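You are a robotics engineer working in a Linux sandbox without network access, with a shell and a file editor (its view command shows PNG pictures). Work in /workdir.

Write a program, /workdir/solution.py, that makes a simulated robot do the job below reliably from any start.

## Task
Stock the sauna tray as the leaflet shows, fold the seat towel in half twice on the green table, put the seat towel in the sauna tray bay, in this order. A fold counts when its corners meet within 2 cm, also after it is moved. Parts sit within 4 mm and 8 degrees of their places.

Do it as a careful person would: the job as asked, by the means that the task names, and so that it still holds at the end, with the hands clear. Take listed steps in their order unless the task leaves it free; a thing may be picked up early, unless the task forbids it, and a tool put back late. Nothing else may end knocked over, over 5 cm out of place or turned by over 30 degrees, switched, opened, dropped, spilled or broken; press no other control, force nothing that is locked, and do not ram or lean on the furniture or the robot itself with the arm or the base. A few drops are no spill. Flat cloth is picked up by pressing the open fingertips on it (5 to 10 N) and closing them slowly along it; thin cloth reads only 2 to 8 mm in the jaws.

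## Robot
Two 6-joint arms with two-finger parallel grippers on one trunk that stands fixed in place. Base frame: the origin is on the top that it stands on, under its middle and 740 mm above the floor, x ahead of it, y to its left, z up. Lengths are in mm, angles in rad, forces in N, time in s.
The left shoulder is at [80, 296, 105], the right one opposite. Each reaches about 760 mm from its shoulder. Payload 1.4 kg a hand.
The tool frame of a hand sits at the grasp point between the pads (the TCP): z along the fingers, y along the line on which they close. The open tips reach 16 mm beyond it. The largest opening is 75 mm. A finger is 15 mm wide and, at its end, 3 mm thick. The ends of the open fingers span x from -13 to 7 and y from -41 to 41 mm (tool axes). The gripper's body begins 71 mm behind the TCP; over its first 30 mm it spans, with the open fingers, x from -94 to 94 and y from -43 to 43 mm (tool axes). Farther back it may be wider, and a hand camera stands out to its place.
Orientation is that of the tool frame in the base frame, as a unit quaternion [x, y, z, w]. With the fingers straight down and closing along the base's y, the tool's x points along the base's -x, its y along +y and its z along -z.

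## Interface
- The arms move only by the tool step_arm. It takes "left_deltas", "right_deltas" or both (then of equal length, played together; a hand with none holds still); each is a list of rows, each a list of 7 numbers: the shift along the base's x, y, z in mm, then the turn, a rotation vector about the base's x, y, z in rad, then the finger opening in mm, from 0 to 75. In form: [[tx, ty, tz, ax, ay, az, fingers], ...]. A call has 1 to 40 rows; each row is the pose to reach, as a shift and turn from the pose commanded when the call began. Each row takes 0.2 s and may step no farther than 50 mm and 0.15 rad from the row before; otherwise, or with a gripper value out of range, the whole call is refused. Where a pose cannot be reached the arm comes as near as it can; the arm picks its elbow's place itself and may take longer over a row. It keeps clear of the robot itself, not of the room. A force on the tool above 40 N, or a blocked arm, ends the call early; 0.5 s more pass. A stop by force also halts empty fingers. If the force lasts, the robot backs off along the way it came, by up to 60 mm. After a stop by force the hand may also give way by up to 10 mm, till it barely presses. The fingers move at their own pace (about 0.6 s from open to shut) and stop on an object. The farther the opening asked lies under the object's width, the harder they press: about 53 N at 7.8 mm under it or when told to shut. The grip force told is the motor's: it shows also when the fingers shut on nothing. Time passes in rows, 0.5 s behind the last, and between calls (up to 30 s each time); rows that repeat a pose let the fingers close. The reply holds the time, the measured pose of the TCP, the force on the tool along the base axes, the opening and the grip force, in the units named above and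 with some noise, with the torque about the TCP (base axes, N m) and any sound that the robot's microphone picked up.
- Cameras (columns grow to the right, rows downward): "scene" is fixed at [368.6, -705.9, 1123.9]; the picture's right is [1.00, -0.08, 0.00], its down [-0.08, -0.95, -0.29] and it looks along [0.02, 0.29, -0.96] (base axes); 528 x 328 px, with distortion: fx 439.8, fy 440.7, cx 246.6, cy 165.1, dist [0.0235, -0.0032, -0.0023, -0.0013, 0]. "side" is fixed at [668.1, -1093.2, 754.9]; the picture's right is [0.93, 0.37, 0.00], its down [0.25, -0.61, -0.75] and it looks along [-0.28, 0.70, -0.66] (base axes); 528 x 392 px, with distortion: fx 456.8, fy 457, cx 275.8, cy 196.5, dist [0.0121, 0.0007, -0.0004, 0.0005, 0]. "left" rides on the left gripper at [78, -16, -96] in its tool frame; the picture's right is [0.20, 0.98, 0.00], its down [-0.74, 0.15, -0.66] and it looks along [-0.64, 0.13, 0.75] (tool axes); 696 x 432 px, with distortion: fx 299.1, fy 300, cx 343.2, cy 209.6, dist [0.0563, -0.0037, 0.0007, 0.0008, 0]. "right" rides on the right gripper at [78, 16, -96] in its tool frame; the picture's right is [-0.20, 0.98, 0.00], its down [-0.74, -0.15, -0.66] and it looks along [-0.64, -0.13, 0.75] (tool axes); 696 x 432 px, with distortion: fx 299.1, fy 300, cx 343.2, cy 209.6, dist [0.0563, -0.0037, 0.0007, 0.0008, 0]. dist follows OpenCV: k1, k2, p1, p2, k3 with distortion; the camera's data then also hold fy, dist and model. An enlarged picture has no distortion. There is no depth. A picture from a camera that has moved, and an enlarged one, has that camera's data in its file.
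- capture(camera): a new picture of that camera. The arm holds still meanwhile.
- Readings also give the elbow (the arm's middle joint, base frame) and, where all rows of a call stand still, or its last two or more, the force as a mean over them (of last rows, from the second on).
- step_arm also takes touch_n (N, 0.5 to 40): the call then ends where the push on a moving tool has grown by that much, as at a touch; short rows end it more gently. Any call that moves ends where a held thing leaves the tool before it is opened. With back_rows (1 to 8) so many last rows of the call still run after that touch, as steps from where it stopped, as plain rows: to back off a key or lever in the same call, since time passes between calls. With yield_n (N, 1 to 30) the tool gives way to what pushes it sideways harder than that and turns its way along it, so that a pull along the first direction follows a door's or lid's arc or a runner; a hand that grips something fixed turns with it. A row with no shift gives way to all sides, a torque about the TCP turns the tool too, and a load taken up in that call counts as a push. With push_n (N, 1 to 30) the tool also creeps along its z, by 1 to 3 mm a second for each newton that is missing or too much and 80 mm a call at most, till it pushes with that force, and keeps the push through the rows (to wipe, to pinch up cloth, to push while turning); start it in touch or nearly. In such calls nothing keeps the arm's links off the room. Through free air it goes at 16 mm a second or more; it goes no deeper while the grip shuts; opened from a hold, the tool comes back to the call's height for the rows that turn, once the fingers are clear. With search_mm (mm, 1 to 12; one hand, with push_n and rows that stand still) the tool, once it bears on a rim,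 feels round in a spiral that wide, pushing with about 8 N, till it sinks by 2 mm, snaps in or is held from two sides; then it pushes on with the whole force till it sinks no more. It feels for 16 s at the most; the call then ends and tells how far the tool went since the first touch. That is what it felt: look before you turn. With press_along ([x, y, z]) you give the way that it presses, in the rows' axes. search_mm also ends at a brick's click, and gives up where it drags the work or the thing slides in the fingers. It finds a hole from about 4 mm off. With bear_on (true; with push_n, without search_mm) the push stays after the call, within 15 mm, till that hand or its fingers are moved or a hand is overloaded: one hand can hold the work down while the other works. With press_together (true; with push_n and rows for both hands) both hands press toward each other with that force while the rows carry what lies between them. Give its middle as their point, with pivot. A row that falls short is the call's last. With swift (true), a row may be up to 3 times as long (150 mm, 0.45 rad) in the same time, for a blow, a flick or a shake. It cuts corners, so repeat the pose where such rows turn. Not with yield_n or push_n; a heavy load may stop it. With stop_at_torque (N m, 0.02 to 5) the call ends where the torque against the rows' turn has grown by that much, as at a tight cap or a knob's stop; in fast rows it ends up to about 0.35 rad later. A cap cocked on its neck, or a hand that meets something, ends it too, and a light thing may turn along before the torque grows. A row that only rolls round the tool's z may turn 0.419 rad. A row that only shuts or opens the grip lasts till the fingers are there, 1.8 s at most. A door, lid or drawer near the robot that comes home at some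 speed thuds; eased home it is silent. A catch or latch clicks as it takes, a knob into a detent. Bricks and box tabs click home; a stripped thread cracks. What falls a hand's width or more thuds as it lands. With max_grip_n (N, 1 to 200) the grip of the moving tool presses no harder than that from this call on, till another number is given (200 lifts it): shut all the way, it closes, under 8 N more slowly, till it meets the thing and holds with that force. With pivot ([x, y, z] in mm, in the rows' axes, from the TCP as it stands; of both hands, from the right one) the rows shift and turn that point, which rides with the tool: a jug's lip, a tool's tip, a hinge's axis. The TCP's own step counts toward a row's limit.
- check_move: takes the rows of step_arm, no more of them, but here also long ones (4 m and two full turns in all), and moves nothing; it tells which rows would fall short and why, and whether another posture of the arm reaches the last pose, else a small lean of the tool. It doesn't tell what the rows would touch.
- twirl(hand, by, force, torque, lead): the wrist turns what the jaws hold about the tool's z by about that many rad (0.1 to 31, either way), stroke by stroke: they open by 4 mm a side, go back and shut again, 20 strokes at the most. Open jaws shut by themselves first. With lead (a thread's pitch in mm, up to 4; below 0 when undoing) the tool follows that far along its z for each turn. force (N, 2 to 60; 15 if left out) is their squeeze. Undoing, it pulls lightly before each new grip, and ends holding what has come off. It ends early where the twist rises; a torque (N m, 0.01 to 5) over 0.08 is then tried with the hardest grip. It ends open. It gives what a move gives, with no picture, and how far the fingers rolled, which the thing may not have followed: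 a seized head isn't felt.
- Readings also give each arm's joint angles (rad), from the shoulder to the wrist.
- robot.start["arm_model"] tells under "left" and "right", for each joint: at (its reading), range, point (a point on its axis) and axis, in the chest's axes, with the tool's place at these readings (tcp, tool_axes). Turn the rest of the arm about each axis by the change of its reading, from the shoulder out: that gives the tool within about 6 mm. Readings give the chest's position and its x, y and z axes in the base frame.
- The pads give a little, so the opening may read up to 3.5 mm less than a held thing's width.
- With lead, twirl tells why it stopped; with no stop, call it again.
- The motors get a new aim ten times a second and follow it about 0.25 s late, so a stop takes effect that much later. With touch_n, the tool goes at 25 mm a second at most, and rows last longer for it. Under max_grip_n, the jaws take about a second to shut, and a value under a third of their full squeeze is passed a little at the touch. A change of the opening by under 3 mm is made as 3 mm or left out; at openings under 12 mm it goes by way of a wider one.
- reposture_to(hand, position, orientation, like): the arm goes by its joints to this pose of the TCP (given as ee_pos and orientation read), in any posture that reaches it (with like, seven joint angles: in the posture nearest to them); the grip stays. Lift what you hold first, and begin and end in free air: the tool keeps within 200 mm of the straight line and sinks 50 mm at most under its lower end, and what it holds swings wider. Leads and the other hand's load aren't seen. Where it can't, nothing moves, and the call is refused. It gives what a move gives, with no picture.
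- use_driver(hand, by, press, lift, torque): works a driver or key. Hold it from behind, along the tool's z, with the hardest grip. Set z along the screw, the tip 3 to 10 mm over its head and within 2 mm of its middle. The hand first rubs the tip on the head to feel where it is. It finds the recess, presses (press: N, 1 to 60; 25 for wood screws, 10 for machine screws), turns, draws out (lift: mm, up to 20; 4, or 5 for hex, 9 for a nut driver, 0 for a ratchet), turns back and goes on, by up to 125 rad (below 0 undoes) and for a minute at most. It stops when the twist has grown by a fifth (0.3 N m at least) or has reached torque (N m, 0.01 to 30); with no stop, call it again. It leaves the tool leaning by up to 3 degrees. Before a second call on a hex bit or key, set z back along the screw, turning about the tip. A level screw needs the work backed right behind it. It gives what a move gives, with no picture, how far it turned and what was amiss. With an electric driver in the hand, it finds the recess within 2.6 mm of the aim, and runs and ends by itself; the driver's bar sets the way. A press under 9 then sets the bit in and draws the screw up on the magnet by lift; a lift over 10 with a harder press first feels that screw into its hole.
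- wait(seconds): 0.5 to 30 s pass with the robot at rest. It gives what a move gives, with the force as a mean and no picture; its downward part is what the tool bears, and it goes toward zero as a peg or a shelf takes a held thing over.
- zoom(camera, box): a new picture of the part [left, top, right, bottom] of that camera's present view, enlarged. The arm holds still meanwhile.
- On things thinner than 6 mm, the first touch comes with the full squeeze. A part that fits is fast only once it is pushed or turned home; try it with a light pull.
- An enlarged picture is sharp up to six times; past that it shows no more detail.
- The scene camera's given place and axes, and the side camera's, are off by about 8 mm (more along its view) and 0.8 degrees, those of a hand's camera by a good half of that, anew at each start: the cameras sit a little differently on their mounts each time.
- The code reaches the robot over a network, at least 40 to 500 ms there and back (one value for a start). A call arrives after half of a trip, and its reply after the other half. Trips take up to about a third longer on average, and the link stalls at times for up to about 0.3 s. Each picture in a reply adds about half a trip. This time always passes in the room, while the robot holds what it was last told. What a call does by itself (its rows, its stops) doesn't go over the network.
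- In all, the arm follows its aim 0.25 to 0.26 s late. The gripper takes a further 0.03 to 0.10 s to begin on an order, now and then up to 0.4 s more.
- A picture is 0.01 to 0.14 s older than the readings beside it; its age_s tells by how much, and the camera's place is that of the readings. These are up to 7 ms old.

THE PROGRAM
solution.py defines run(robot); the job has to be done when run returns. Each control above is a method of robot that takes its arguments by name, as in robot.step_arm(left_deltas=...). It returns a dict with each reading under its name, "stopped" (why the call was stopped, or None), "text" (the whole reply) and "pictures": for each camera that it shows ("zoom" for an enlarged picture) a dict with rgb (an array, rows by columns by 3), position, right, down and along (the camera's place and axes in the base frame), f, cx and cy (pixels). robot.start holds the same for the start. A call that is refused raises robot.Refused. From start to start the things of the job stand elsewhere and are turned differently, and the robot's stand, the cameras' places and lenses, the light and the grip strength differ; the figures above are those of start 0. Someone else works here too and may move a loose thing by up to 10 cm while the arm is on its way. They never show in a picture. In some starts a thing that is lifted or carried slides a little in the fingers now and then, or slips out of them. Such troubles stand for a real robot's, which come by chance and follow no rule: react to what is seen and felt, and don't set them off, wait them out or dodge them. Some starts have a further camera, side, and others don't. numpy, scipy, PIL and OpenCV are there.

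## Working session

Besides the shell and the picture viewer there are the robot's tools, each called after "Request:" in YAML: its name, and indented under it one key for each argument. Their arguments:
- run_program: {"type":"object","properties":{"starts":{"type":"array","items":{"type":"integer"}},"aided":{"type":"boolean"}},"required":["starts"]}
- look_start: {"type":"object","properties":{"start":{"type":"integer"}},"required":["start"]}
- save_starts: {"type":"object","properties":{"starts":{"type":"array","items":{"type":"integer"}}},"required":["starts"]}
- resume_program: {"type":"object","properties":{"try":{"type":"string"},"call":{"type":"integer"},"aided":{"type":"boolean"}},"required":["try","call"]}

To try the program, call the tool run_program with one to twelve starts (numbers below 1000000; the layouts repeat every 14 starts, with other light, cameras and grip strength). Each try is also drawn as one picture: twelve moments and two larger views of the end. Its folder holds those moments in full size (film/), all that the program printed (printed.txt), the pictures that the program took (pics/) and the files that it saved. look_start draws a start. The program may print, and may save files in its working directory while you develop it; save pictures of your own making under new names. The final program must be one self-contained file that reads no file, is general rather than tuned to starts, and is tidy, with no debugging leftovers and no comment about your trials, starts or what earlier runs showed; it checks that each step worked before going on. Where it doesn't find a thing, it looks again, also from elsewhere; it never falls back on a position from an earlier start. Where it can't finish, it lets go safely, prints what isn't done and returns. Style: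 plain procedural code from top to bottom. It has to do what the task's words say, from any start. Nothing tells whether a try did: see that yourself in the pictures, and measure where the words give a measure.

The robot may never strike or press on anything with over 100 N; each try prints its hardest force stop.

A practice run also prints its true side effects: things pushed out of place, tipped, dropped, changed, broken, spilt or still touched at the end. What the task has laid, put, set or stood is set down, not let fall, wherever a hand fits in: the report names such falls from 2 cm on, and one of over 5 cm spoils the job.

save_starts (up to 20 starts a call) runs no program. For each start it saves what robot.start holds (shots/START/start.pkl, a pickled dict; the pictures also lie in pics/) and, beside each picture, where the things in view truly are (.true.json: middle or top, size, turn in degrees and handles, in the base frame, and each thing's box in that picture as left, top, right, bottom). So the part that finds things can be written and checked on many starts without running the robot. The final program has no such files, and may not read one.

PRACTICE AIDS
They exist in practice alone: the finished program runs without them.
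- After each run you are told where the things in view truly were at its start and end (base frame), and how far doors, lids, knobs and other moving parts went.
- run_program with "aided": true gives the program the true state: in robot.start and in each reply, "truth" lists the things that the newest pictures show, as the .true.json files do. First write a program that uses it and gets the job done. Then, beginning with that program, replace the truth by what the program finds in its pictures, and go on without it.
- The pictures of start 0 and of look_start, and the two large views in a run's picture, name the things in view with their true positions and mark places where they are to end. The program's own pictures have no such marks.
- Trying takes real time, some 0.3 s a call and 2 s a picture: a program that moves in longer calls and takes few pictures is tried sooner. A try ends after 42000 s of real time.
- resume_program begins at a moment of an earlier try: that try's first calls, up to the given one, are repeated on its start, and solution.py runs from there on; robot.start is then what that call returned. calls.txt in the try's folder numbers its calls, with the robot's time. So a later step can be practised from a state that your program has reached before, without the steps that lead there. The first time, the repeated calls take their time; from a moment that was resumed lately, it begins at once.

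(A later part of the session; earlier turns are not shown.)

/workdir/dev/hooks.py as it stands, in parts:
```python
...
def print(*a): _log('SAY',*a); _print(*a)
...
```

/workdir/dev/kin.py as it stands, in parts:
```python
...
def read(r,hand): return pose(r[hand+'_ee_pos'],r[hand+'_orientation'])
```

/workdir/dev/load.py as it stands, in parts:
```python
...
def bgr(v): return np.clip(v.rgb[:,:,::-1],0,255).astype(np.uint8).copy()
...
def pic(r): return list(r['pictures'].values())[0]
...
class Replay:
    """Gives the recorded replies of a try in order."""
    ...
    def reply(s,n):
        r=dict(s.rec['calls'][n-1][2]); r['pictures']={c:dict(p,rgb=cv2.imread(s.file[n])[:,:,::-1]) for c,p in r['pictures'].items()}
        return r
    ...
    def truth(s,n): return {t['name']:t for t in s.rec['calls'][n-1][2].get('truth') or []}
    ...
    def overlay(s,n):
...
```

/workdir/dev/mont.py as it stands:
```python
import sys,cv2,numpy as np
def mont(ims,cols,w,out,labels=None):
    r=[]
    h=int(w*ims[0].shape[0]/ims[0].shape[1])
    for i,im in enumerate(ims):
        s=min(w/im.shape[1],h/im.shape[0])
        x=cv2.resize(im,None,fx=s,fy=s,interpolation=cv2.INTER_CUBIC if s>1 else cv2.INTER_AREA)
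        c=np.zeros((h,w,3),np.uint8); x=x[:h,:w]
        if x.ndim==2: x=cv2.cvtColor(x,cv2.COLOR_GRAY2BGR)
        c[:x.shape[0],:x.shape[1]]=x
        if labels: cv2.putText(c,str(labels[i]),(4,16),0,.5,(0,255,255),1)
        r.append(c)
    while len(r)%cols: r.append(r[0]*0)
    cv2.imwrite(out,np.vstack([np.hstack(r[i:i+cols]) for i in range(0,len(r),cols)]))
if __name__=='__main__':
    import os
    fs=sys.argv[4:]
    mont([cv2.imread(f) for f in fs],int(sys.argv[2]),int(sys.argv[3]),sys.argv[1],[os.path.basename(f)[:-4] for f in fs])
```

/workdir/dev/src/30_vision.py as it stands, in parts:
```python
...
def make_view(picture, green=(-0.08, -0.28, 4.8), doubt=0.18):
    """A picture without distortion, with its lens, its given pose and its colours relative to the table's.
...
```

```bash
cd /workdir/dev && cat src/80_stocking.py
```

```text
# ---------------------------------------------------------------- stocking the tray

GRIP_FORCE = 55
POCKET_DEPTH = TRAY_SIZE[2] - TRAY_FLOOR


def share_in_sight(view, thing, pose):
    return in_sight(view, project(view, apply(pose, thing.skin[:, :3]))).mean()


def sight(job, view, name):
    """A loose part's pose in a view, or None if it is not where it was. In deep shade its outline has to do."""
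    part, pose = PARTS[name], job.poses[name]
    view = hide_parts(job, view, pose)
    doubt = resting_doubt(part, pose, 4, 0.1) + doubt_about(pose, view.pose, 1, 0.003)
    outlined, _, share = fit_edges(view, part, pose, pose, doubt, 7)
    by_outline = SimpleNamespace(pose=outlined, share=share, colour=colour_scores(view, part, outlined[None])[0])
    found = max(by_outline, locate(view, part, pose, doubt), key=merit)
    return found.pose if found.share > 0.62 or (merit(found) > 0.7 and found.colour > 0.15) else None


def park(job, hand):
    if abs(joints_now(job, hand) - PARKED[hand]).max() > 0.05:
        travel(job, hand, PARKED[hand])


def face(job, hand, point, near, far):
    """Take a hand's camera to a nearby view of the point, as much from above as can be."""
    outward = (point - arm_foot(hand)) * [1, 1, 0]
    point = point + unit(outward) * max(95 - norm(outward), 0)
    postures = viewpoints(job, hand, point, near, far, point + 40 * grid([-1, 1], [-1, 1], [-1, 1]) if norm(outward) < 220 else None)
    slant = true_links(job, hand, postures)[3][:, 2, 2]
    effort = abs(postures - joints_now(job, hand)).sum(1) + abs(postures[:, 4:] - [np.pi / 2, 0]).sum(1) + 3 * slant
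    effort += job.rng.uniform(0, 0.6, len(effort))
    travel(job, hand, postures[effort.argmin()])


def forget(job, name):
    job.hints.append(middle_of(PARTS[name], job.poses.pop(name)))


def check_parts(job, camera):
    """Forget the places of loose parts that should be in the camera's view and are not."""
    view = look(job, camera)
    for name, pose in list(job.poses.items()):
        close = norm(pose[:3, 3] - view.pose[:3, 3]) < 1.8 * view.pose[2, 3]
        if name not in job.stocked and close and share_in_sight(hide_parts(job, view, pose), PARTS[name], pose) > 0.7:
            found = sight(job, view if camera in SIDE else look(job, camera, around(PARTS[name], pose, 30)), name)
            if found is None:
                forget(job, name)
            elif camera in SIDE:
                job.poses[name] = found


def check_tray(job):
    """Look whether the tray, with what stands in it, has been moved."""
    park(job, "right")
    tray = find_tray(job)
    if norm(around(TRAY, tray, 0) - around(TRAY, job.tray, 0), axis=1).max() > 12:
        job.tray, change = level(tray), level(tray) @ inv(job.tray)
        job.poses.update({name: change @ job.poses[name] for name in job.stocked})


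def search(job, name):
    """Check tray and parts with the scene camera, and look for what is missing, also from the hand."""
    check_tray(job)
    check_parts(job, "scene")
    if len(job.poses) < len(PARTS):
        find_parts(job, "scene")
    tour = ((0, 280), (-0.4, 500), (-0.7, 300), (0.7, 300), (0.2, 480), (1.6, 300), (-0.9, 450), (0.9, 480))
    points = 2 * job.hints[-4:] + [arm_foot("right") * [1, 1, 0] + reach * turn(2, bearing)[:3, 0] for bearing, reach in tour]
    job.hints = []
    for point in points:
        if len(job.poses) < len(PARTS):
            face(job, "right", point, 260, 360)
            find_parts(job, "right")
    if name not in job.poses:
        check_pocket(job, name)
    if name not in job.poses:
        raise Trouble(f"the {name} is not to be seen")


def look_over(job, name):
    """Check the loose parts from above the named one, and look anew for those that are not in their places."""
    if len(job.poses) < len(PARTS):
        search(job, name)
    for _ in range(3):
        face(job, "right", middle_of(PARTS[name], job.poses[name]), 230, 300)
        known = len(job.poses)
        check_parts(job, "right")
        if len(job.poses) < known:
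            find_parts(job, "right")
        if len(job.poses) >= known and name in job.poses:
            return
        search(job, name)


def load_pose(job):
    return tool_now(job, "right") @ job.load.held


def tool_for(job, pose):
    """The tool's pose that gives the held part this pose."""
    return pose @ inv(job.load.held)


def slid(job):
    """How much lower the held part is thought to hang than when it was taken."""
    return max((tool_now(job, "right") @ (job.load.taken - job.load.held))[2, 3], 0)


def agreement(view, part, pose, doubt, reach):
    """How well the view's edges and colours bear out that the part is close to this pose."""
    pose, _, share = fit_edges(view, part, pose, pose, doubt, reach)
    return share + colour_scores(view, part, pose[None])[0] + edge_scores(view, outline(view, part, pose), pose[None], 1)[0]


def see_load(job):
    """Note how far the held part has slid down in the fingers, if it clearly has."""
    part, tool, pose = PARTS[job.load.name], tool_now(job, "right"), load_pose(job)
    view = hide_parts(job, look(job, "right"), pose)
    view.scale = view.lens[0, 0] / 130
    downward = [-tool[2, :3], job.load.down] if -tool[2, :3] @ job.load.down < 0.95 else [-tool[2, :3]]
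    slides, scores = [length * down * [1, 0, 1] for down in downward for length in range(0, 57, 4)], []
    for slide in slides:
        pose = tool @ shift(*slide) @ job.load.held
        score = agreement(view, part, pose, doubt_about(pose, tool, 1, 0.005), 3)
        scores.append(score - 0.2 * (norm(slide) > 5) - 0.08 * (norm(slide) > 0))
    job.load.held, job.load.down = shift(*slides[np.argmax(scores)]) @ job.load.held, downward[0]


def lower(job, hand, *goals, step=3.5):
    """Go gently through these poses till the hand meets something. Tells whether it did."""
    return play(job, paced({hand: straight(job, hand, *goals)}, step), touch_n=7) is not None


def lift(job, height, step=12):
    follow(job, {"right": straight(job, "right", raised(tool_now(job, "right"), height))}, step)


def take(job, plan):
    """Grasp a part and lift it. A posture in which that fails is barred for the next plans."""
    name, part, opening = plan.name, PARTS[plan.name], min(plan.width + PICK_PLAY, 75)
    job.poses[name] = plan.pick @ inv(plan.grasp)
    job.barred.append(joints_for(job, "right", plan.pick))
    travel(job, "right", joints_for(job, "right", backed_off(plan.pick, 55)), opening)
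    pose = sight(job, look(job, "right"), name)
    if pose is None or norm(around(part, pose, 0) - around(part, job.poses[name], 0), axis=1).max() > 14:
        forget(job, name)
        raise Trouble(f"the {name} is no longer where it was")
    follow(job, {"right": straight(job, "right", backed_off(pose @ plan.grasp, 40))}, 15)
    follow(job, {"right": straight(job, "right", pose @ plan.grasp)}, 10)
    settle(job, "right", pose @ plan.grasp, 1.5, 2)
    if norm((tool_now(job, "right") - pose @ plan.grasp)[:3, 3]) > 7:
        let_go(job, opening)
        raise Trouble(f"the hand did not get down to the {name}")
    set_fingers(job, "right", [0] * 3, max_grip_n=GRIP_FORCE)
    tool = tool_now(job, "right")
    held = shift(0, -middle_of(part, inv(tool) @ pose)[1], 0) @ inv(tool) @ pose
    job.load = SimpleNamespace(name=name, width=plan.width, held=held, taken=held, down=-tool[2, :3])
    if not holding(job):
        let_go(job, opening)
        raise Trouble(f"the fingers missed the {name}")
    del job.poses[name], job.barred[-1]
    lift(job, 38)
    see_load(job)


def let_go(job, opening):
    """Open the fingers and draw them back till they are clear, or as far as there is room."""
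    job.load = None
    set_fingers(job, "right", [min(opening, 75)] * 2)
    lengths = np.arange(0, 121, 5)
    path = joints_for(job, "right", backed_off(tool_now(job, "right"), lengths))
    room = clearance(job, "right", path, gap(job, "right"), solids_but(job))
    usable = np.cumprod((joint_room(path) > -0.02) & ((lengths <= 55) | (room > 2)))
    gain = np.minimum(room, 18) + np.minimum(lengths, 55) - 0.03 * lengths
    follow(job, {"right": path[:max(2, np.where(usable, gain, -np.inf).argmax() + 1)]}, 12)


def carry(job, goal):
    """Bring the held part over a pose, high enough to allow for its sliding down on the way, and look at it there."""
    part = PARTS[job.load.name]
    points = apply(job.load.held, np.vstack([part.skin[::7, :3], part.pieces[0][::19]]))
    height, lean = grid([58, 46, 34, 22, 14], [0, 0.15, 0.3]).T
    tool = tool_for(job, goal)
    outward = shift(*tool[:3, 3]) @ turn(2, heading(tool[:3, 3] - arm_foot("right")))
    postures = joints_for(job, "right", shift(0, 0, height) @ outward @ turn(1, -lean) @ inv(outward) @ tool)
    room = clearance(job, "right", postures, job.load.width, solids_but(job), np.c_[points, np.full(len(points), 2)])
    best = (np.minimum(room, 16) + 0.2 * height - 10 * lean).argmax()
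    points = np.vstack([points, points - tool[2, :3] * np.clip(room[best] - 12, 0, 25)])
    travel(job, "right", postures[best], load=np.c_[points, np.full(len(points), 2)])
    see_load(job)


def set_down(job, rest):
    """Put the held part on the table."""
    carry(job, rest)
    lower(job, "right", *tool_for(job, shift(0, 0, [20, -15 - slid(job)]) @ rest), step=4)
    job.poses[job.load.name] = flattened(job, job.load.name, load_pose(job))
    let_go(job, job.load.width + PICK_PLAY)


def see_tray(job):
    """The tray's pose as the hand's camera sees it past the held part."""
    view = hide_parts(job, look(job, "right"))
    for piece in PARTS[job.load.name].pieces:
        hide(view, apply(load_pose(job), piece))
    doubt = doubt_about(job.tray, view.pose, 1.5, 0.005) + resting_doubt(TRAY, job.tray, 1.5, 0.008)
    tray, _, share = fit_edges(view, TRAY, job.tray, job.tray, doubt, 7)
    if share < 0.3 and in_sight(view, project(view, apply(tray, TRAY.edges[:, :3]))).sum() > 80:
        raise Trouble("the tray is no longer where it was")
    return tray


def tipped(part, side, stages):
    """Poses of a part over its seat as it leans towards a corner.

    A stage gives the share of the lean, how far the corner is inside the walls, and how far under the rim.
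    """
    lean = np.cross([0, 0, 1], side * (0.2 if part.round else np.minimum(4.5 / part.size, 0.17)))
    corner = side * part.size / 2
    poses = [to_pose([*corner - inset * side + [0, 0, POCKET_DEPTH - sunk], *share * lean]) for share, inset, sunk in stages]
    return poses @ shift(*-corner)


def roomiest_sides(job, seated):
    """The corners towards which the held part can lean over its pocket, those with the most room first."""
    part = PARTS[job.load.name]
    sides = rings([(1, 0)], 8) if part.round else grid([-1, 1], [-1, 1], [0])
    tools = tool_for(job, seated @ [tipped(part, side, [(1, 4, -6), (1, -4, 4)]) for side in sides])
    top = apply(job.load.held, part.pieces[0][part.pieces[0][:, 2] > 40])
    room = clearance(job, "right", joints_for(job, "right", tools), job.load.width, solids_but(job), np.c_[top, 0 * top[:, 0]]).min(1)
    return sides[np.argsort(-room)][:(room > min(room.max() - 1, 6)).sum()]


def tip_in(job, seat, side):
    """Dip the held part into its pocket by a corner, draw it against the walls, right it and lower it.

    Gives how deep it went in, or 0 if it strayed from the pocket.
    """
    part, seated, doubtful = PARTS[job.load.name], job.tray @ seat, slid(job)
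    high, low, dipped = tipped(part, side, [(1, 4.5, -11), (1, 4.5, -5), (1, 4.5, 13 + doubtful)])
    if not lower(job, "right", tool_for(job, seated @ high), step=5):
        seated = see_tray(job) @ seat
        lower(job, "right", *tool_for(job, seated @ [low, dipped]), step=3)
    beyond = POCKET_DEPTH - apply(inv(seated) @ load_pose(job), side[None] * part.size / 2)[0, 2] - 3.5
    felt = beyond if beyond < 4 else min(beyond, doubtful)
    job.load.held = inv(tool_now(job, "right")) @ shift(0, 0, felt) @ load_pose(job)
    stages = [(1, 1, 3), (1, -3, 3), (1, -6, 3.5), *np.linspace((0.8, -6, 4), (0, -6, 6), 6), (0, -4, 7), (0, -2, 7), (0, -1, 7)]
    poses = tool_for(job, shift(0, 0, felt - beyond) @ seated @ tipped(part, side, stages))
    play(job, {"right": reachable(job, "right", poses)}, touch_n=22)
    for drop, step in ((7, 2), (32, 3.5), (14, 3.5)):
        lower(job, "right", shift(0, 0, -drop) @ tool_now(job, "right"), step=step)
        *aside, height = (inv(seated) @ load_pose(job))[:3, 3]
        if norm(aside) > 9 or not 4 < height < POCKET_DEPTH - 5:
            break
    return (POCKET_DEPTH - height) * (norm(aside) < 9)


def seat_merits(job, view, name):
    """How well the view shows the part standing in its pocket, and standing on the rim."""
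    part, pose, merits = PARTS[name], pocket_pose(job, name), []
    view = hide_parts(job, view, pose)
    view.floor, view.scale = TRAY_SIZE[2] + 2, view.lens[0, 0] / norm((pose - view.pose)[:3, 3])
    for height in (0, POCKET_DEPTH):
        stance = shift(0, 0, height) @ pose
        merits.append(agreement(view, part, stance, doubt_about(stance, stance, (2.5, 2.5, 1.5), 0.02), 6))
    return merits


def check_pocket(job, name):
    """Look at a part's pocket, from up to three places, and note whether the part stands in it."""
    pose, merits = pocket_pose(job, name), []
    job.poses[name] = pose
    for reach in (200, 260, 320):
        face(job, "right", middle_of(PARTS[name], pose), reach, reach + 60)
        merits.append(seat_merits(job, look(job, "right", around(PARTS[name], pose, 45)), name))
        seated, perched = np.mean(merits, 0)
        if seated > max(1.0, perched + 0.15) or seated < 0.4:
            break
    job.stocked = [other for other in job.stocked if other != name]
    if seated > max(0.8, perched):
        job.stocked.append(name)
    else:
        del job.poses[name]


def insert(job, rest):
    """Stand the held part in its pocket."""
    name, seat = job.load.name, inv(job.tray) @ rest
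    carry(job, shift(0, 0, POCKET_DEPTH) @ rest)
    for attempt in range(4):
        sides = roomiest_sides(job, job.tray @ seat)
        if tip_in(job, seat, sides[attempt % len(sides)]) > POCKET_DEPTH - 8:
            job.poses[name] = pocket_pose(job, name)
            let_go(job, job.load.width + RELEASE_PLAY)
            return check_pocket(job, name)
        lift(job, max(TRAY_SIZE[2] - load_pose(job)[2, 3], 0) + 14, 8)
    raise Trouble(f"the {name} does not go into its pocket")


def note_slip(job):
    """A bottle that slips may stay caught by its cap; anything else has fallen where the hand is."""
    part = PARTS[job.load.name]
    if part.round and 15 < gap(job, "right") < job.load.width:
        job.load.held = job.load.held @ shift(0, 0, inv(job.load.held)[2, 3] - part.size[2] - 3)
        job.load.width, job.load.taken = gap(job, "right") + 1, job.load.held @ shift(0, 0, 8)
    else:
        job.hints.append(middle_of(part, load_pose(job)) * [1, 1, 0])
        job.load = None
        set_fingers(job, "right", [gap(job, "right") + 8])


def recover(job, name):
    """After trouble, get the hand clear, put down what it holds, and look at everything again."""
    over_pocket = job.load and norm((load_pose(job) - pocket_pose(job, job.load.name))[:2, 3]) < 60
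    if job.load and not holding(job):
        note_slip(job)
    for height in (40, 20):
        higher = joints_for(job, "right", raised(tool_now(job, "right"), height))
        if tool_now(job, "right")[2, 3] < 140 and joint_room(higher) > 0:
            play(job, paced({"right": np.array([joints_now(job, "right"), higher])}, 10))
    if job.load:
        plan = plan_move(job, job.load.name, [part_solid(job.load.name, pocket_pose(job, job.load.name))], job.load.held)
        if not np.isfinite(plan.score):
            raise Trouble(f"there is no place to put down the {job.load.name}")
        set_down(job, plan.rest)
    elif over_pocket:
        check_pocket(job, name)
    search(job, name)


def stock(job, name):
    """Get a part into its pocket, by way of other moves if need be."""
    troubles, troubled = [], False
    for _ in range(18):
        try:
            if troubled:
                recover(job, name)
            if name not in job.stocked:
                look_over(job, name)
            if name not in job.stocked:
                plan, troubled = plan_step(job, name), False
                take(job, plan)
                (insert if plan.pocket else set_down)(job, plan.rest)
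        except Trouble as trouble:
            troubles.append(str(trouble))
            if troubles.count(str(trouble)) > 3:
                raise
            print(f"Trying again: {trouble}.")
            troubled = True
        if name in job.stocked:
            return
    raise Trouble(f"the {name} could not be stocked")
```

```bash
cd /workdir && grep -E "STOCK|SAY|TIP|PLAN|seated|CRASH|held| tray " runs/066_start143/log.txt | grep -v locate | grep -v " fit " | sed -n '/STOCK soap/,$p' | cut -c1-190 | head -70; sed -n '/^COLOURS/,$p' dev/src/20_things.py | grep -n -A32 "^PARTS" | cut -c1-200
```

```text
90 t126 STOCK soap
92 t128 PLAN soap relay 8 t0 h46 w24
100 t139   held 100 soap moved 0.0 0.0 0.0 | 0.0 0.0 -0.0 err 0.1 0.4 -1.4
103 t148   held 103 soap moved 0.0 0.0 4.0 | 0.0 0.0 -0.0 err -2.5 2.3 0.0
108 t156 PLAN soap pocket 4 t30 h62 w24
115 t164   held 115 soap moved 0.0 -0.0 0.0 | 0.0 0.0 0.0 err -3.9 4.2 1.3
118 t172   held 118 soap moved 12.5 -0.0 15.6 | 0.0 0.0 0.0 err 7.4 -0.1 -12.1
120 t176  tray 1.0 0.3 1.3 foot 2.4 -2.4 13.3 tilt -8.9 -5.0 -0.4
123 t184 TIP soap -1.0 1.0 depth 3.4 dz 12.2 3 -1 -16 F-1|8 -4 9 F2*|-0 -1 2 F1|-2 -2 1 F-2*
126 t189  tray 0.1 -1.0 2.5 foot 0.8 5.8 8.1 tilt 9.6 -3.7 0.5
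129 t197 TIP soap -1.0 -1.0 depth -0.0 dz 4.7 1 5 -11 F-1|9 4 0 F-1*|9 -3 -5 F5|10 -3 -6 F4*
132 t201  tray 0.3 -0.1 1.8 foot 2.5 -2.9 8.4 tilt -9.3 -3.9 0.2
135 t208 TIP soap -1.0 1.0 depth 4.9 dz -4.2 2 -3 -11 F-0|7 -4 -9 F-1*|1 -1 2 F1|0 -2 2 F-2*
138 t214  tray -0.4 -2.1 2.9 foot 1.1 5.8 7.3 tilt 9.6 -3.6 0.3
141 t221 TIP soap -1.0 -1.0 depth 3.7 dz 1.3 2 4 -11 F0|8 3 -4 F-0*|0 -2 1 F1|0 -1 0 F-1*
142 t222 SAY Trying again: the soap does not go into its pocket.
145 t230   held 145 soap moved 2.0 0.0 3.5 | -0.0 -0.0 -0.0 err -0.7 6.8 0.0
163 t260 PLAN soap pocket 4 t30 h62 w24
172 t268   held 172 soap moved 0.0 0.0 0.0 | -0.0 0.0 0.0 err -1.3 4.5 0.8
175 t276   held 175 soap moved 0.0 0.0 0.0 | -0.0 0.0 0.0 err 5.2 0.5 2.3
177 t280  tray 0.3 0.9 1.0 foot 5.3 -2.1 16.0 tilt -8.9 -5.3 -0.4
181 t289 TIP soap -1.0 1.0 depth 23.6 dz 1.2 4 -4 -1 F-1*|4 -0 4 F-2|3 1 11 F-1|4 -1 22 F-1*
185 t292 seated soap 2.06 0.95
185 t292 STOCK sand timer
187 t296 PLAN sand timer relay 6 t90 h74 w30
194 t307   held 194 sand timer moved 0.0 0.0 0.0 | -0.0 -0.0 0.0 err -0.2 3.6 -0.4
197 t314   held 197 sand timer moved 0.0 0.0 0.0 | -0.0 -0.0 0.0 err -2.0 0.7 1.6
202 t325 PLAN sand timer relay 8 t-41 h66 w30
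210 t338   held 210 sand timer moved 0.0 0.0 0.0 | -0.0 -0.0 -0.0 err -4.4 3.9 1.7
213 t349   held 213 sand timer moved 0.0 0.0 0.0 | -0.0 -0.0 -0.0 err -0.2 4.0 1.0
218 t362 PLAN sand timer pocket 15 t24 h74 w18
226 t373   held 226 sand timer moved 0.0 0.0 0.0 | 0.0 -0.0 0.0 err -0.3 3.0 -0.4
228 t377   held 228 sand timer moved 0.0 0.0 0.0 | 0.0 -0.0 0.0 err 2.2 3.2 0.3
230 t382  tray 0.7 0.3 1.5 foot 4.6 -2.0 13.0 tilt -9.1 -8.0 0.5
234 t390 TIP sand timer -1.0 1.0 depth 22.3 dz 1.5 5 -5 -1 F0*|0 -0 3 F-1|0 0 10 F0|1 0 20 F-1*
238 t396 seated sand timer 1.80 1.40
238 t396 STOCK tar bottle
240 t398 PLAN tar bottle pocket 13 t36 h65 w38
247 t408   held 247 tar bottle moved 16.4 0.0 22.7 | -0.0 -0.0 0.0 err 0.8 4.1 0.6
249 t414   held 249 tar bottle moved 0.0 0.0 0.0 | -0.0 -0.0 0.0 err 5.0 1.6 3.0
251 t418  tray 0.2 -3.0 1.1 foot 0.5 4.7 13.3 tilt 8.7 -6.7 15.0
254 t426 TIP tar bottle -0.7 -0.7 depth 4.3 dz 19.3 3 2 -15 F-1|5 -0 17 F1*|5 1 2 F2|4 1 3 F-2*
257 t430  tray -0.9 -3.3 2.6 foot 2.5 1.5 9.6 tilt 8.0 -6.1 14.9
260 t437 TIP tar bottle -0.7 -0.7 depth 2.2 dz 2.8 3 -2 -13 F-1|5 1 -2 F2*|4 -0 -0 F-1|4 0 -2 F1*
264 t444  tray -0.4 -2.7 2.0 foot 1.3 3.5 10.6 tilt 1.7 -10.6 14.9
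269 t454 TIP tar bottle -1.0 0.0 depth 6.1 dz -4.8 0 -1 3 F-1|0 -2 3 F-1*|1 -3 4 F-1*|-1 -1 3 F-1*
272 t458  tray -0.0 -1.4 0.7 foot 1.0 0.8 15.8 tilt 10.0 1.5 15.3
275 t467 TIP tar bottle -0.0 -1.0 depth 4.0 dz 0.4 0 -1 -16 F-1|1 1 0 F-2*|2 1 4 F6|3 0 4 F2*
276 t468 SAY Trying again: the tar bottle does not go into its pocket.
280 t487   held 280 tar bottle moved 11.7 -0.0 16.2 | -0.0 -0.0 -0.0 err 0.1 8.4 0.8
295 t513 PLAN tar bottle pocket 13 t36 h65 w38
302 t521   held 302 tar bottle moved 2.3 0.0 3.3 | 0.0 -0.0 0.0 err 0.2 5.9 -2.0
305 t528   held 305 tar bottle moved 0.0 0.0 0.0 | 0.0 -0.0 0.0 err 7.5 0.3 -1.4
307 t534  tray -2.5 -3.0 1.7 foot 2.8 9.6 14.6 tilt 10.9 1.4 16.0
310 t542 TIP tar bottle -0.0 -1.0 depth 24.1 dz 3.9 2 4 -17 F-0|-1 -1 12 F-1|-1 -3 15 F0|-1 -4 22 F0
314 t546 seated tar bottle 0.27 0.08
346 t564 CRASH cv2.error: OpenCV(4.12.0) /io/opencv/modules/imgproc/src/filter.dispatch.cpp:145: error: (-215:Assertion failed) 0 <= anchor.x && anchor.x < ksize.width && 0 <= anchor.y && an
89:PARTS = {
90-    "pumice stone": box_part((42, 20, 75), 5, lambda x, y, z: "stone", (-95.6, -87), (0, np.pi)),
91-    "nail brush": box_part((34, 24, 85), 2, lambda x, y, z: "wood" if y > 0 else "bristle", (-32.3, -87), (0,)),
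92-    "soap": box_part((50, 24, 70), 4, lambda x, y, z: "soap", (92.3, -87), (0, np.pi)),
93-    "sand timer": box_part((30, 18, 130), 2, timer_paint, (26, -87), (0,)),
94-    "tar bottle": bottle_part(38, 113, "brown glass", "black", (98.5, -147)),
95-    "birch bottle": bottle_part(29, 98, "green", "yellow", (33, -147)),
96-    "honey bottle": bottle_part(41, 80, "orange", "brown cap", (-30.3, -147)),
97-    "lotion bottle": bottle_part(34, 103, "white", "blue", (-96.5, -147)),
98-}
99:PARTS["nail brush"].pieces = [rounded_box((34, 12, 85), 3) + [0, 6, 0], rounded_box((29.5, 12, 81), 1) + [0, -6, 2]]
100-
101-# The tray's frame: origin under its middle, y from the pockets towards the bay.
102-TRAY_SIZE, TRAY_FLOOR, BAY_SIZE, BAY_MIDDLE = (270.0, 360.0, 30.0), 5.0, (256.0, 235.0), (0.0, 55.5)
103-
104-
105-def edge_line(start, end, step):
106-    """Rows of point and direction along a straight edge."""
107-    start, end = np.array(start, float), np.array(end, float)
108-    count = max(2, int(norm(end - start) / step))
109-    share = (np.arange(count)[:, None] + 0.5) / count
110-    return np.c_[start + share * (end - start), np.tile(unit(end - start), (count, 1))]
111-
112-
113-def edge_rectangle(x, y, z, width, depth, step):
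114-    corners = np.array([[-1, -1, 0], [1, -1, 0], [1, 1, 0], [-1, 1, 0]]) * [width / 2, depth / 2, 0] + [x, y, z]
115-    return np.vstack([edge_line(corners[i - 1], corners[i], step) for i in range(4)])
116-
117-
118-def tray_edges():
119-    """The tray's rim and the mouths of its pockets, which are 2 mm wider than their parts."""
120-    width, depth, top = TRAY_SIZE
121-    rows = [edge_rectangle(0, 0, top, width, depth, 8), edge_rectangle(*BAY_MIDDLE, top, *BAY_SIZE, 8)]
122-    for part in PARTS.values():
123-        if part.round:
124-            mouth = rings([(part.size[0] / 2 + 1, 0)], 28)
125-            rows.append(np.c_[mouth + [*part.pocket, top], np.cross([0, 0, 1], unit(mouth))])
126-        else:
127-            rows.append(edge_rectangle(*part.pocket, top, *part.size[:2] + 2, 4))
128-    return np.vstack(rows)
129-
130-
131-TRAY = box_thing(TRAY_SIZE, 0, lambda x, y, z: "insert" if y < -62 else "tray", 25)
```

```bash
cd /workdir && grep -E "STOCK|SAY|TIP|PLAN|seated|CRASH|held|locate.*brush" runs/066_start134/log.txt | sed -n '/STOCK nail/,/STOCK soap/p' | cut -c1-150 | head -50
```

```text
99 t169 STOCK nail brush
101 t173   locate 101 right nail brush col 0.80 share 0.68 moved -0.7 0.8 -0.4 | -0.1 0.1 0.1 err 0.7 1.4 -2.1
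101 t173 PLAN nail brush pocket 7 t-17 h77 w34
103 t179   locate 103 right nail brush col 0.78 share 0.83 moved 2.1 -0.6 -0.3 | -0.2 -0.0 0.7 err -1.4 1.2 -2.4
109 t188   held 109 nail brush moved 0.0 0.0 -0.0 | 0.0 -0.0 0.0 err -0.9 0.9 -1.5
110 t191   step r 20 d 6.9 -117.8 44.6 at 408 -224 140 F 0 -0 -2 gap 0.0 44.5  stopped in row 5 (right hand): the held thing left the tool; the comman
110 t191 SAY Trying again: the nail brush slipped in the fingers.
134 t204   locate 134 scene nail brush col 0.83 share 0.91 moved 1.6 -0.0 0.8 | 0.0 -4.6 0.0 err 4.6 1.2 -0.0
134 t204   locate 134 scene nail brush col 0.83 share 0.92 moved 5.3 -0.0 -0.5 | -0.0 -4.6 -0.0 err 4.6 1.2 -0.0
134 t204   locate 134 scene nail brush col 0.83 share 0.91 moved -9.9 0.0 0.6 | 0.0 10.3 0.0 err 4.6 1.2 0.0
134 t204   locate 134 scene nail brush col 0.83 share 0.91 moved -5.4 -0.0 0.7 | -0.0 10.3 -0.0 err 4.6 1.2 -0.0
137 t228   locate 137 right nail brush col 0.69 share 0.66 moved 1.2 -1.2 4.5 | -0.1 0.1 0.0 err 0.1 0.3 -1.1
137 t228 PLAN nail brush relay 5 t-65 h69 w34
139 t232   locate 139 right nail brush col 0.74 share 0.82 moved -0.6 0.2 -0.9 | 0.1 -0.1 0.0 err 1.0 1.0 -1.0
145 t240   held 145 nail brush moved -0.0 0.0 0.0 | 0.0 -0.0 -0.0 err -0.0 0.2 -1.3
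148 t250   held 148 nail brush moved -0.0 0.0 0.0 | 0.0 -0.0 -0.0 err 0.3 -1.8 1.3
155 t269   locate 155 right nail brush col 0.77 share 0.60 moved 3.0 -1.4 0.2 | 0.3 -0.1 -0.1 err -0.3 1.9 -0.3
155 t269 PLAN nail brush pocket 14 t24 h77 w24
157 t273   locate 157 right nail brush col 0.78 share 0.67 moved 2.0 -0.8 0.2 | 0.1 -0.1 -2.3 err 1.0 3.6 -0.1
162 t280   held 162 nail brush moved 0.0 0.0 0.0 | -0.0 -0.0 0.0 err -1.0 1.3 10.5
165 t289   held 165 nail brush moved 1.6 0.0 3.7 | -0.0 -0.0 0.0 err 3.7 1.5 4.5
170 t302 TIP nail brush 1.0 1.0 depth 0.0 dz -5.2 -3 -4 -17 F-1|-4 -3 -7 F-0*|6 3 -0 F12|11 4 -0 F-0*
176 t316 TIP nail brush 1.0 -1.0 depth 4.1 dz -0.1 -3 3 -15 F-1|-7 4 -2 F-0*|3 1 3 F9|3 1 3 F3*
183 t332 TIP nail brush -1.0 -1.0 depth 23.3 dz 1.0 4 4 0 F-1*|2 1 6 F-1|-0 0 12 F0|1 -0 23 F-1*
187 t337 seated nail brush 1.82 1.61
187 t337 STOCK soap
```

```bash
cd /workdir && cat dev/ov.py; python - <<'E'
exec(open('/workdir/dev/load.py').read())
R=Replay('066_start134')
for n in (101,134,137,145,148,155,187): 
    t=R.truth(n).get('nail brush'); print(n,{k:t[k] for k in t if k in('centre','yaw','tilt','size')})
ims=[R.overlay(n) for n in (137,155,187)]
R=Replay('066_start143')
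for n in (118,142,145,177,238,249,280,305,314):
    T=R.truth(n); print(n,[(k[:9],T[k]['centre'],T[k]['yaw'],T[k].get('tilt')) for k in ('sauna tray','tar soap bar','tar shampoo bottle') if k in T])
ims+=[R.overlay(n) for n in (120,251,314)]
mont(ims,3,660,'/workdir/tmp/m.png')
E
grep " fit " runs/066_start143/log.txt | tail -3
```

```text
# ov.py run cols width n n n ...
exec(open('/workdir/dev/load.py').read())
R=Replay(sys.argv[1]);ns=list(map(int,sys.argv[4:]))
mont([R.overlay(n) for n in ns],int(sys.argv[2]),int(sys.argv[3]),'/workdir/tmp/m.png',ns)
101 {'centre': [403.0, -198.0, 43.0], 'size': [34.0, 24.0, 85.0], 'yaw': -158.0, 'tilt': 0}
134 {'centre': [466.0, -149.0, 12.0], 'size': [34.0, 24.0, 85.0], 'yaw': 86.0, 'tilt': 90}
137 {'centre': [466.0, -149.0, 12.0], 'size': [34.0, 24.0, 85.0], 'yaw': 86.0, 'tilt': 90}
145 {'centre': [467.0, -147.0, 47.0], 'size': [34.0, 24.0, 85.0], 'yaw': 86.0, 'tilt': 90}
148 {'centre': [377.0, 94.0, 88.0], 'size': [34.0, 24.0, 85.0], 'yaw': -103.0, 'tilt': 172}
155 {'centre': [379.0, 90.0, 43.0], 'size': [34.0, 24.0, 85.0], 'yaw': -104.0, 'tilt': 180}
187 {'centre': [417.0, -542.0, 49.0], 'size': [34.0, 24.0, 85.0], 'yaw': 135.0, 'tilt': 180}
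118 [('sauna tra', [502.0, -502.0, 15.0], -45.0, 0), ('tar soap ', [507.0, -627.0, 118.0], 135.0, 2), ('tar shamp', [389.0, -237.0, 57.0], 175.0, 0)]
142 [('sauna tra', [502.0, -502.0, 15.0], -45.0, 0), ('tar soap ', [499.0, -625.0, 76.0], 135.0, 6), ('tar shamp', [389.0, -237.0, 57.0], 175.0, 0)]
145 [('tar soap ', [435.0, 81.0, 90.0], -130.0, 8), ('tar shamp', [389.0, -237.0, 57.0], 175.0, 0)]
177 [('sauna tra', [502.0, -502.0, 15.0], -45.0, 0), ('tar soap ', [506.0, -624.0, 82.0], 135.0, 9), ('tar shamp', [389.0, -237.0, 57.0], 175.0, 0)]
238 [('sauna tra', [502.0, -502.0, 15.0], -45.0, 0), ('tar soap ', [505.0, -627.0, 41.0], 135.0, 0), ('tar shamp', [389.0, -237.0, 57.0], 175.0, 0)]
249 [('sauna tra', [502.0, -502.0, 15.0], -45.0, 0), ('tar soap ', [505.0, -627.0, 41.0], 135.0, 0), ('tar shamp', [467.0, -676.0, 142.0], 127.0, 8)]
280 [('tar soap ', [501.0, -627.0, 41.0], 134.0, 0), ('tar shamp', [466.0, -8.0, 92.0], -164.0, 2)]
305 [('sauna tra', [499.0, -501.0, 15.0], -46.0, 0), ('tar soap ', [501.0, -627.0, 41.0], 134.0, 0), ('tar shamp', [464.0, -674.0, 147.0], 125.0, 8)]
314 [('sauna tra', [499.0, -502.0, 15.0], -46.0, 0), ('tar soap ', [501.0, -627.0, 41.0], 134.0, 0), ('tar shamp', [460.0, -674.0, 63.0], 124.0, 0)]
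44 t51  fit share 0.91 right 6 7 -0.3 -0.4 0.5 -2.6 -2.4 -2.1 | -0.4 1.4 -3.2 -7.2 8.0 2.1 tray 502.9 -498.6
46 t54  fit share 0.94 right 7 8 -0.3 -0.3 0.4 -2.6 -2.4 -2.0 | -0.4 1.4 -2.8 -7.1 7.6 2.4 tray 503.1 -498.6
48 t58  fit share 0.85 right 8 9 -0.3 -0.3 0.5 -2.6 -2.4 -2.1 | -0.4 1.4 -2.0 -7.4 7.1 2.8 tray 503.1 -498.6
```

View /workdir/tmp/m.png

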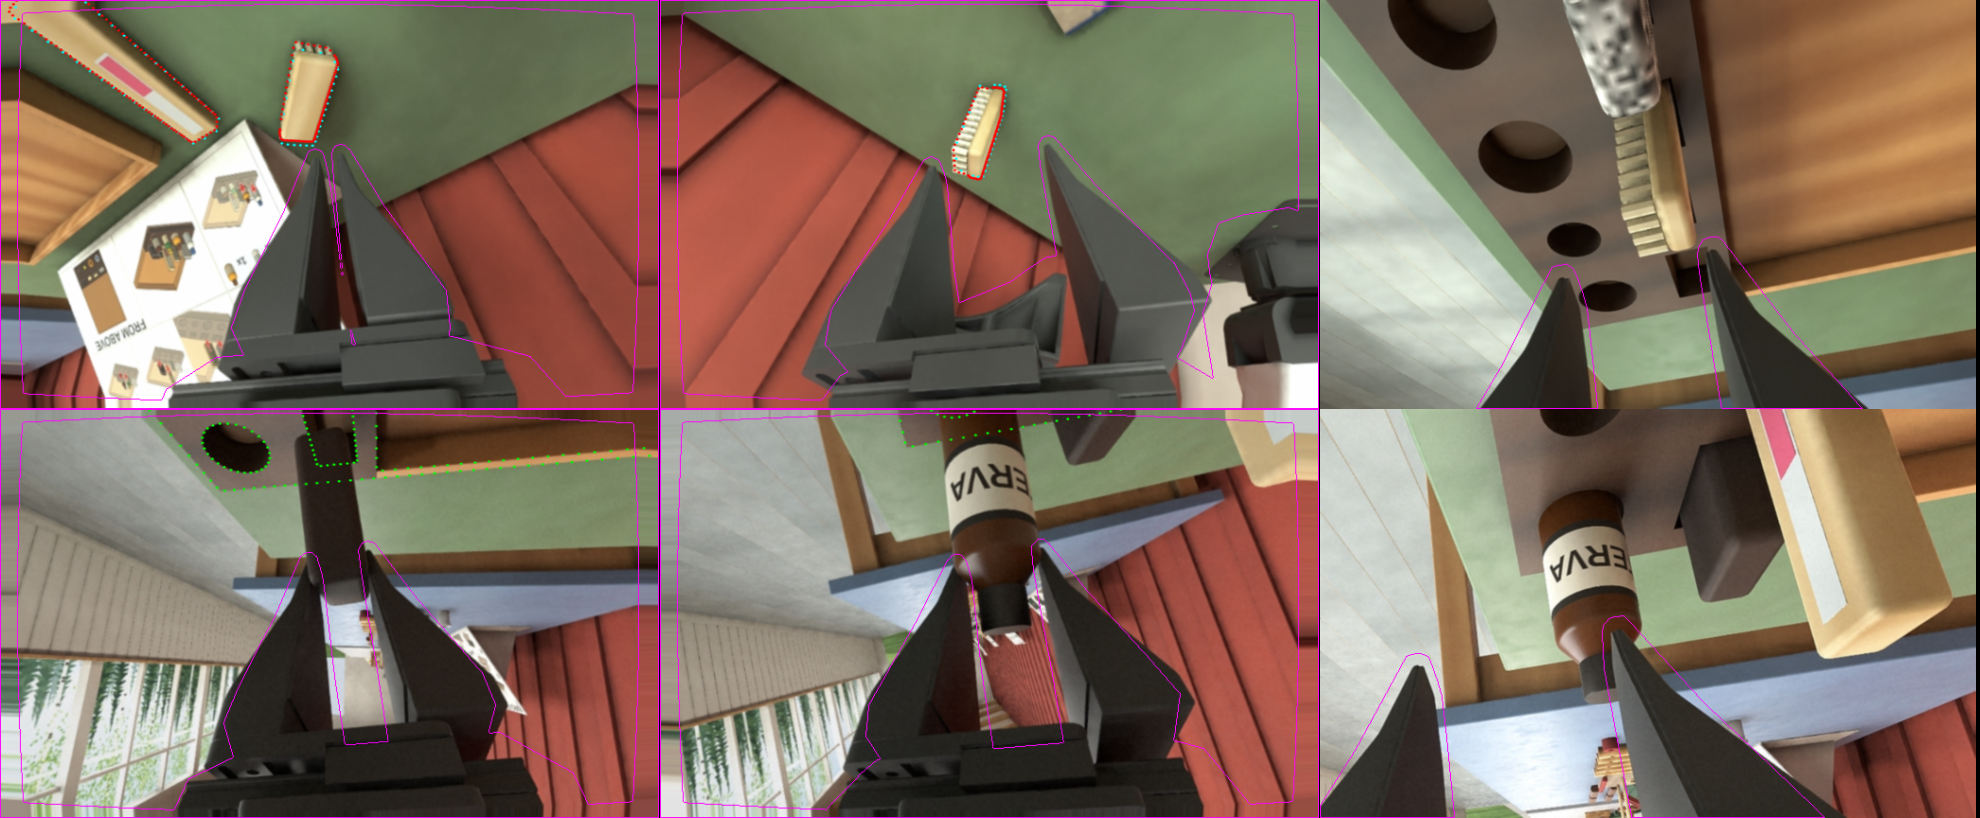

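```bash
cd /workdir && sed -n '/^def make_view/,/^def project/p;/^def outline/,/^def colour_scores/p' dev/src/30_vision.py | head -150; sed -n '/^def edge_scores/,$p' dev/src/30_vision.py | head -0; sed -n '131,140p' dev/src/20_things.py
```

```text
def make_view(picture, green=(-0.08, -0.28, 4.8), doubt=0.18):
    """A picture without distortion, with its lens, its given pose and its colours relative to the table's.

    The table's colour is looked for within the doubt of the given green.
    """
    lens = np.array([[picture["f"], 0, picture["cx"]], [0, picture.get("fy", picture["f"]), picture["cy"]], [0, 0, 1]])
    rgb, hidden = picture["rgb"].astype(np.float32), np.zeros(picture["rgb"].shape[:2], np.uint8)
    if "dist" in picture:
        maps = cv2.initUndistortRectifyMap(lens, np.array(picture["dist"], float), None, lens, hidden.shape[::-1], cv2.CV_32FC1)
        rgb = cv2.remap(rgb, *maps, cv2.INTER_LINEAR, borderMode=cv2.BORDER_REPLICATE)
        hidden = cv2.remap(hidden, *maps, cv2.INTER_NEAREST, borderValue=1)
    rgb = cv2.GaussianBlur(rgb, (0, 0), 0.7)
    pose = shift(*picture["position"])
    pose[:3, :3] = Rotation.from_matrix(np.array([picture["right"], picture["down"], picture["along"]]).T).as_matrix()
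    log = np.log(rgb + 8)
    colour = np.dstack([log[..., 0] - log[..., 1], log[..., 2] - log[..., 1], log.mean(2)])
    samples = colour[::3, ::3]
    for reach in (doubt, doubt, 0.08):
        table = (norm(samples[..., :2] - green[:2], axis=2) < reach) & (samples[..., 2] > 3.6)
        green = np.median(samples[table], 0) if table.mean() > 0.02 else np.float32(green)
    return SimpleNamespace(rgb=rgb, lens=lens, pose=pose, green=green, colour=colour - green, size=np.array(rgb.shape[1::-1]),
                           hidden=hidden, bare=bare_table(rgb, colour - green), floor=-np.inf, likeness={},
                           scale=lens[0, 0] / (abs(pose[2, 3]) + 100))


def to_pixels(view, points):
    """Pixels of points that are given in the camera's frame."""
    return points[..., :2] / np.maximum(points[..., 2:], 1) * view.lens.diagonal()[:2] + view.lens[:2, 2]


def project(view, points):
def outline(view, thing, pose):
    """Rows of point and direction, in the thing's frame, along the edges that it shows in the view."""
    if thing.edges is not None:
        return thing.edges
    local = inv(view.pose) @ pose
    flat = [to_pixels(view, apply(local, piece)).astype(np.float32) for piece in thing.pieces]
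    hulls = [cv2.convexHull(pixels, returnPoints=False)[:, 0] for pixels in flat]
    rows = []
    for i, piece in enumerate(thing.pieces):
        loop = piece[np.r_[hulls[i], hulls[i][0]]]
        along = np.r_[0, np.cumsum(norm(np.diff(to_pixels(view, apply(local, loop)), axis=0), axis=1))]
        at = np.linspace(0, along[-1], 120 if i == 0 else 40, endpoint=False)
        points = np.stack([np.interp(at, along, axis) for axis in loop.T], 1)
        directions = unit(np.diff(loop, axis=0))[np.searchsorted(along, at, "right") - 1]
        others = [flat[j][hulls[j]] for j in range(len(flat)) if j != i]
        free = [all(cv2.pointPolygonTest(other, (float(u), float(v)), True) < -1 for other in others)
                for u, v in to_pixels(view, apply(local, points))]
        rows.append(np.c_[points, directions][free])
    rows = np.vstack(rows)
    return rows[apply(pose, rows[:, :3])[:, 2] > view.floor]


def edge_pixels(view, edges, pose):
    """The edges' pixels and their unit directions along and across."""
    pixels = project(view, apply(pose, edges[:, :3]))
    along = unit(project(view, apply(pose, edges[:, :3] + 0.1 * edges[:, 3:])) - pixels)
    return pixels, along, along[:, ::-1] * [1, -1]


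def edge_scores(view, edges, poses, blur):
    """For poses close to the first, how well their edges fall on the picture's."""
    image = cv2.GaussianBlur(np.log(view.rgb + 12), (0, 0), blur)
    gx, gy = blur * cv2.Sobel(image, -1, 1, 0), blur * cv2.Sobel(image, -1, 0, 1)
    xx, xy, yy = (gx * gx).sum(2), (gx * gy).sum(2), (gy * gy).sum(2)
    field = np.dstack([xx - yy, 2 * xy]) * ((1 - view.hidden) / (xx + yy + 0.3))[..., None]
    angle = 2 * heading(edge_pixels(view, edges, poses[0])[2])
    found = sample(field, project(view, apply(poses, edges[:, :3])))
    return (found[..., 0] @ np.cos(angle) + found[..., 1] @ np.sin(angle)) / len(edges)


def fit_edges(view, thing, pose, expected, doubt, reach):
    """Move a pose till the thing's edges lie on the picture's, searching about reach pixels across them.

    Gives the pose, the information that the picture holds about it, and the share of the edges
    in sight that was found.
    """
    length = 2 if thing.edges is not None else np.clip(3 * view.scale, 2, 7)
    for width in np.geomspace(reach, 1, 10):
        edges = outline(view, thing, pose)
        pixels, along, across = edge_pixels(view, edges, pose)
        steps = np.arange(-2.5 * width - 1.5, 2.5 * width + 1.6, 0.5)
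        lines = pixels[:, None] + across[:, None] * steps[:, None]
        profile = np.mean([sample(view.rgb, lines + k * along[:, None]) for k in np.linspace(-length, length, 7)], 0)
        change, grey = profile[:, 2:] - profile[:, :-2], unit(profile[:, 1:-1] + 8)
        lighter = (change * grey).sum(2, keepdims=True)
        slope = np.hypot(lighter[..., 0], 2 * norm(change - lighter * grey, axis=2)) / np.sqrt(profile.mean((1, 2)) + 10)[:, None]
        before, middle, after = slope[:, :-2], slope[:, 1:-1], slope[:, 2:]
        peaks = (middle >= before) * (middle >= after) * np.sqrt(middle) * np.exp(-0.5 * (steps[2:-2] / width) ** 2)
        best = np.arange(len(edges)), peaks.argmax(1)
        bend = np.minimum(before[best] - 2 * middle[best] + after[best], -1e-6)
        offset = steps[2:-2][best[1]] + np.clip(0.25 * (before[best] - after[best]) / bend, -0.5, 0.5)
        seen = in_sight(view, lines[:, [0, -1]]).all(1)
        weight = seen * (peaks[best] > 0) * np.minimum(middle[best] / 0.7, 1) ** 2 / (1 + (1.5 * offset / width) ** 2)
        nudged = project(view, apply(pose @ to_pose(np.eye(6) * 1e-4), edges[:, :3]))
        jacobian = ((nudged - pixels) * across).sum(-1).T / 1e-4
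        trust = (1 if thing.edges is not None else 0.25 / (1 + (0.5 * view.scale) ** 2)) / width
        information = trust * jacobian.T @ (jacobian * weight[:, None])
        pull = trust * jacobian.T @ (weight * offset) - inv(doubt) @ to_vector(inv(expected) @ pose)
        pose = pose @ to_pose(np.linalg.solve(information + inv(doubt), pull))
    return pose, information, weight.sum() / max(seen.sum(), 20)


def doubt_about(pose, centre, shifts, turns):
    """The covariance, in the pose's frame, of shifts along and turns about the axes of the pose centre."""
    spread = np.r_[np.broadcast_to(shifts, 3), np.broadcast_to(turns, 3)]
    moves = to_vector(inv(pose) @ centre @ to_pose(np.diag(spread) * 1e-3) @ inv(centre) @ pose) * 1e3
    return moves.T @ moves


DRAWS = np.vstack([np.zeros(6), np.random.default_rng(0).normal(size=(399, 6))])


def locate(view, thing, expected, doubt):
    """Find a thing near its expected pose; doubt is that pose's covariance in its own frame."""
    pose, spread = expected, np.linalg.cholesky(doubt + 1e-10 * np.eye(6))
    for scale in (1.4, 0.7, 0.35, 0.2):
        poses = pose @ to_pose(scale * np.roll(DRAWS, int(scale * 10), 1) @ spread.T)
        cost = (to_vector(inv(expected) @ poses) @ inv(spread).T) ** 2
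        pose = poses[(colour_scores(view, thing, poses) - 0.004 * cost.sum(1)).argmax()]
    if thing.edges is not None:
        for scale, blur in ((0.3, 4), (0.15, 3), (0.07, 2)):
            poses = pose @ to_pose(scale * np.vstack([np.roll(DRAWS, k, 1) for k in range(3)]) @ spread.T)
            pose = poses[edge_scores(view, thing.edges, poses, blur).argmax()]
    pose, information, share = fit_edges(view, thing, pose, expected, doubt + 1e-10 * np.eye(6), 4)
    return SimpleNamespace(pose=pose, information=information, share=share,
                           colour=colour_scores(view, thing, pose[None])[0])
        else:
            rows.append(edge_rectangle(*part.pocket, top, *part.size[:2] + 2, 4))
    return np.vstack(rows)


TRAY = box_thing(TRAY_SIZE, 0, lambda x, y, z: "insert" if y < -62 else "tray", 25)
TRAY.edges = tray_edges()
LEAFLET, LEAFLET_LEAN = box_thing((420, 2, 297), 0, lambda x, y, z: "paper", 35), -0.47
```

```bash
cd /workdir && python - <<'E'
exec(open('/workdir/dev/load.py').read())
ims=[]
for s in (134,143,137):
    R=Replay('066_start%d'%s)
    for n in (2,3):
        v=make_view(pic(R.reply(n))); ims.append(bgr(v)[130:400,170:530])
mont(ims,3,600,'/workdir/tmp/m.png')
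E
```

```text
(no output)
```

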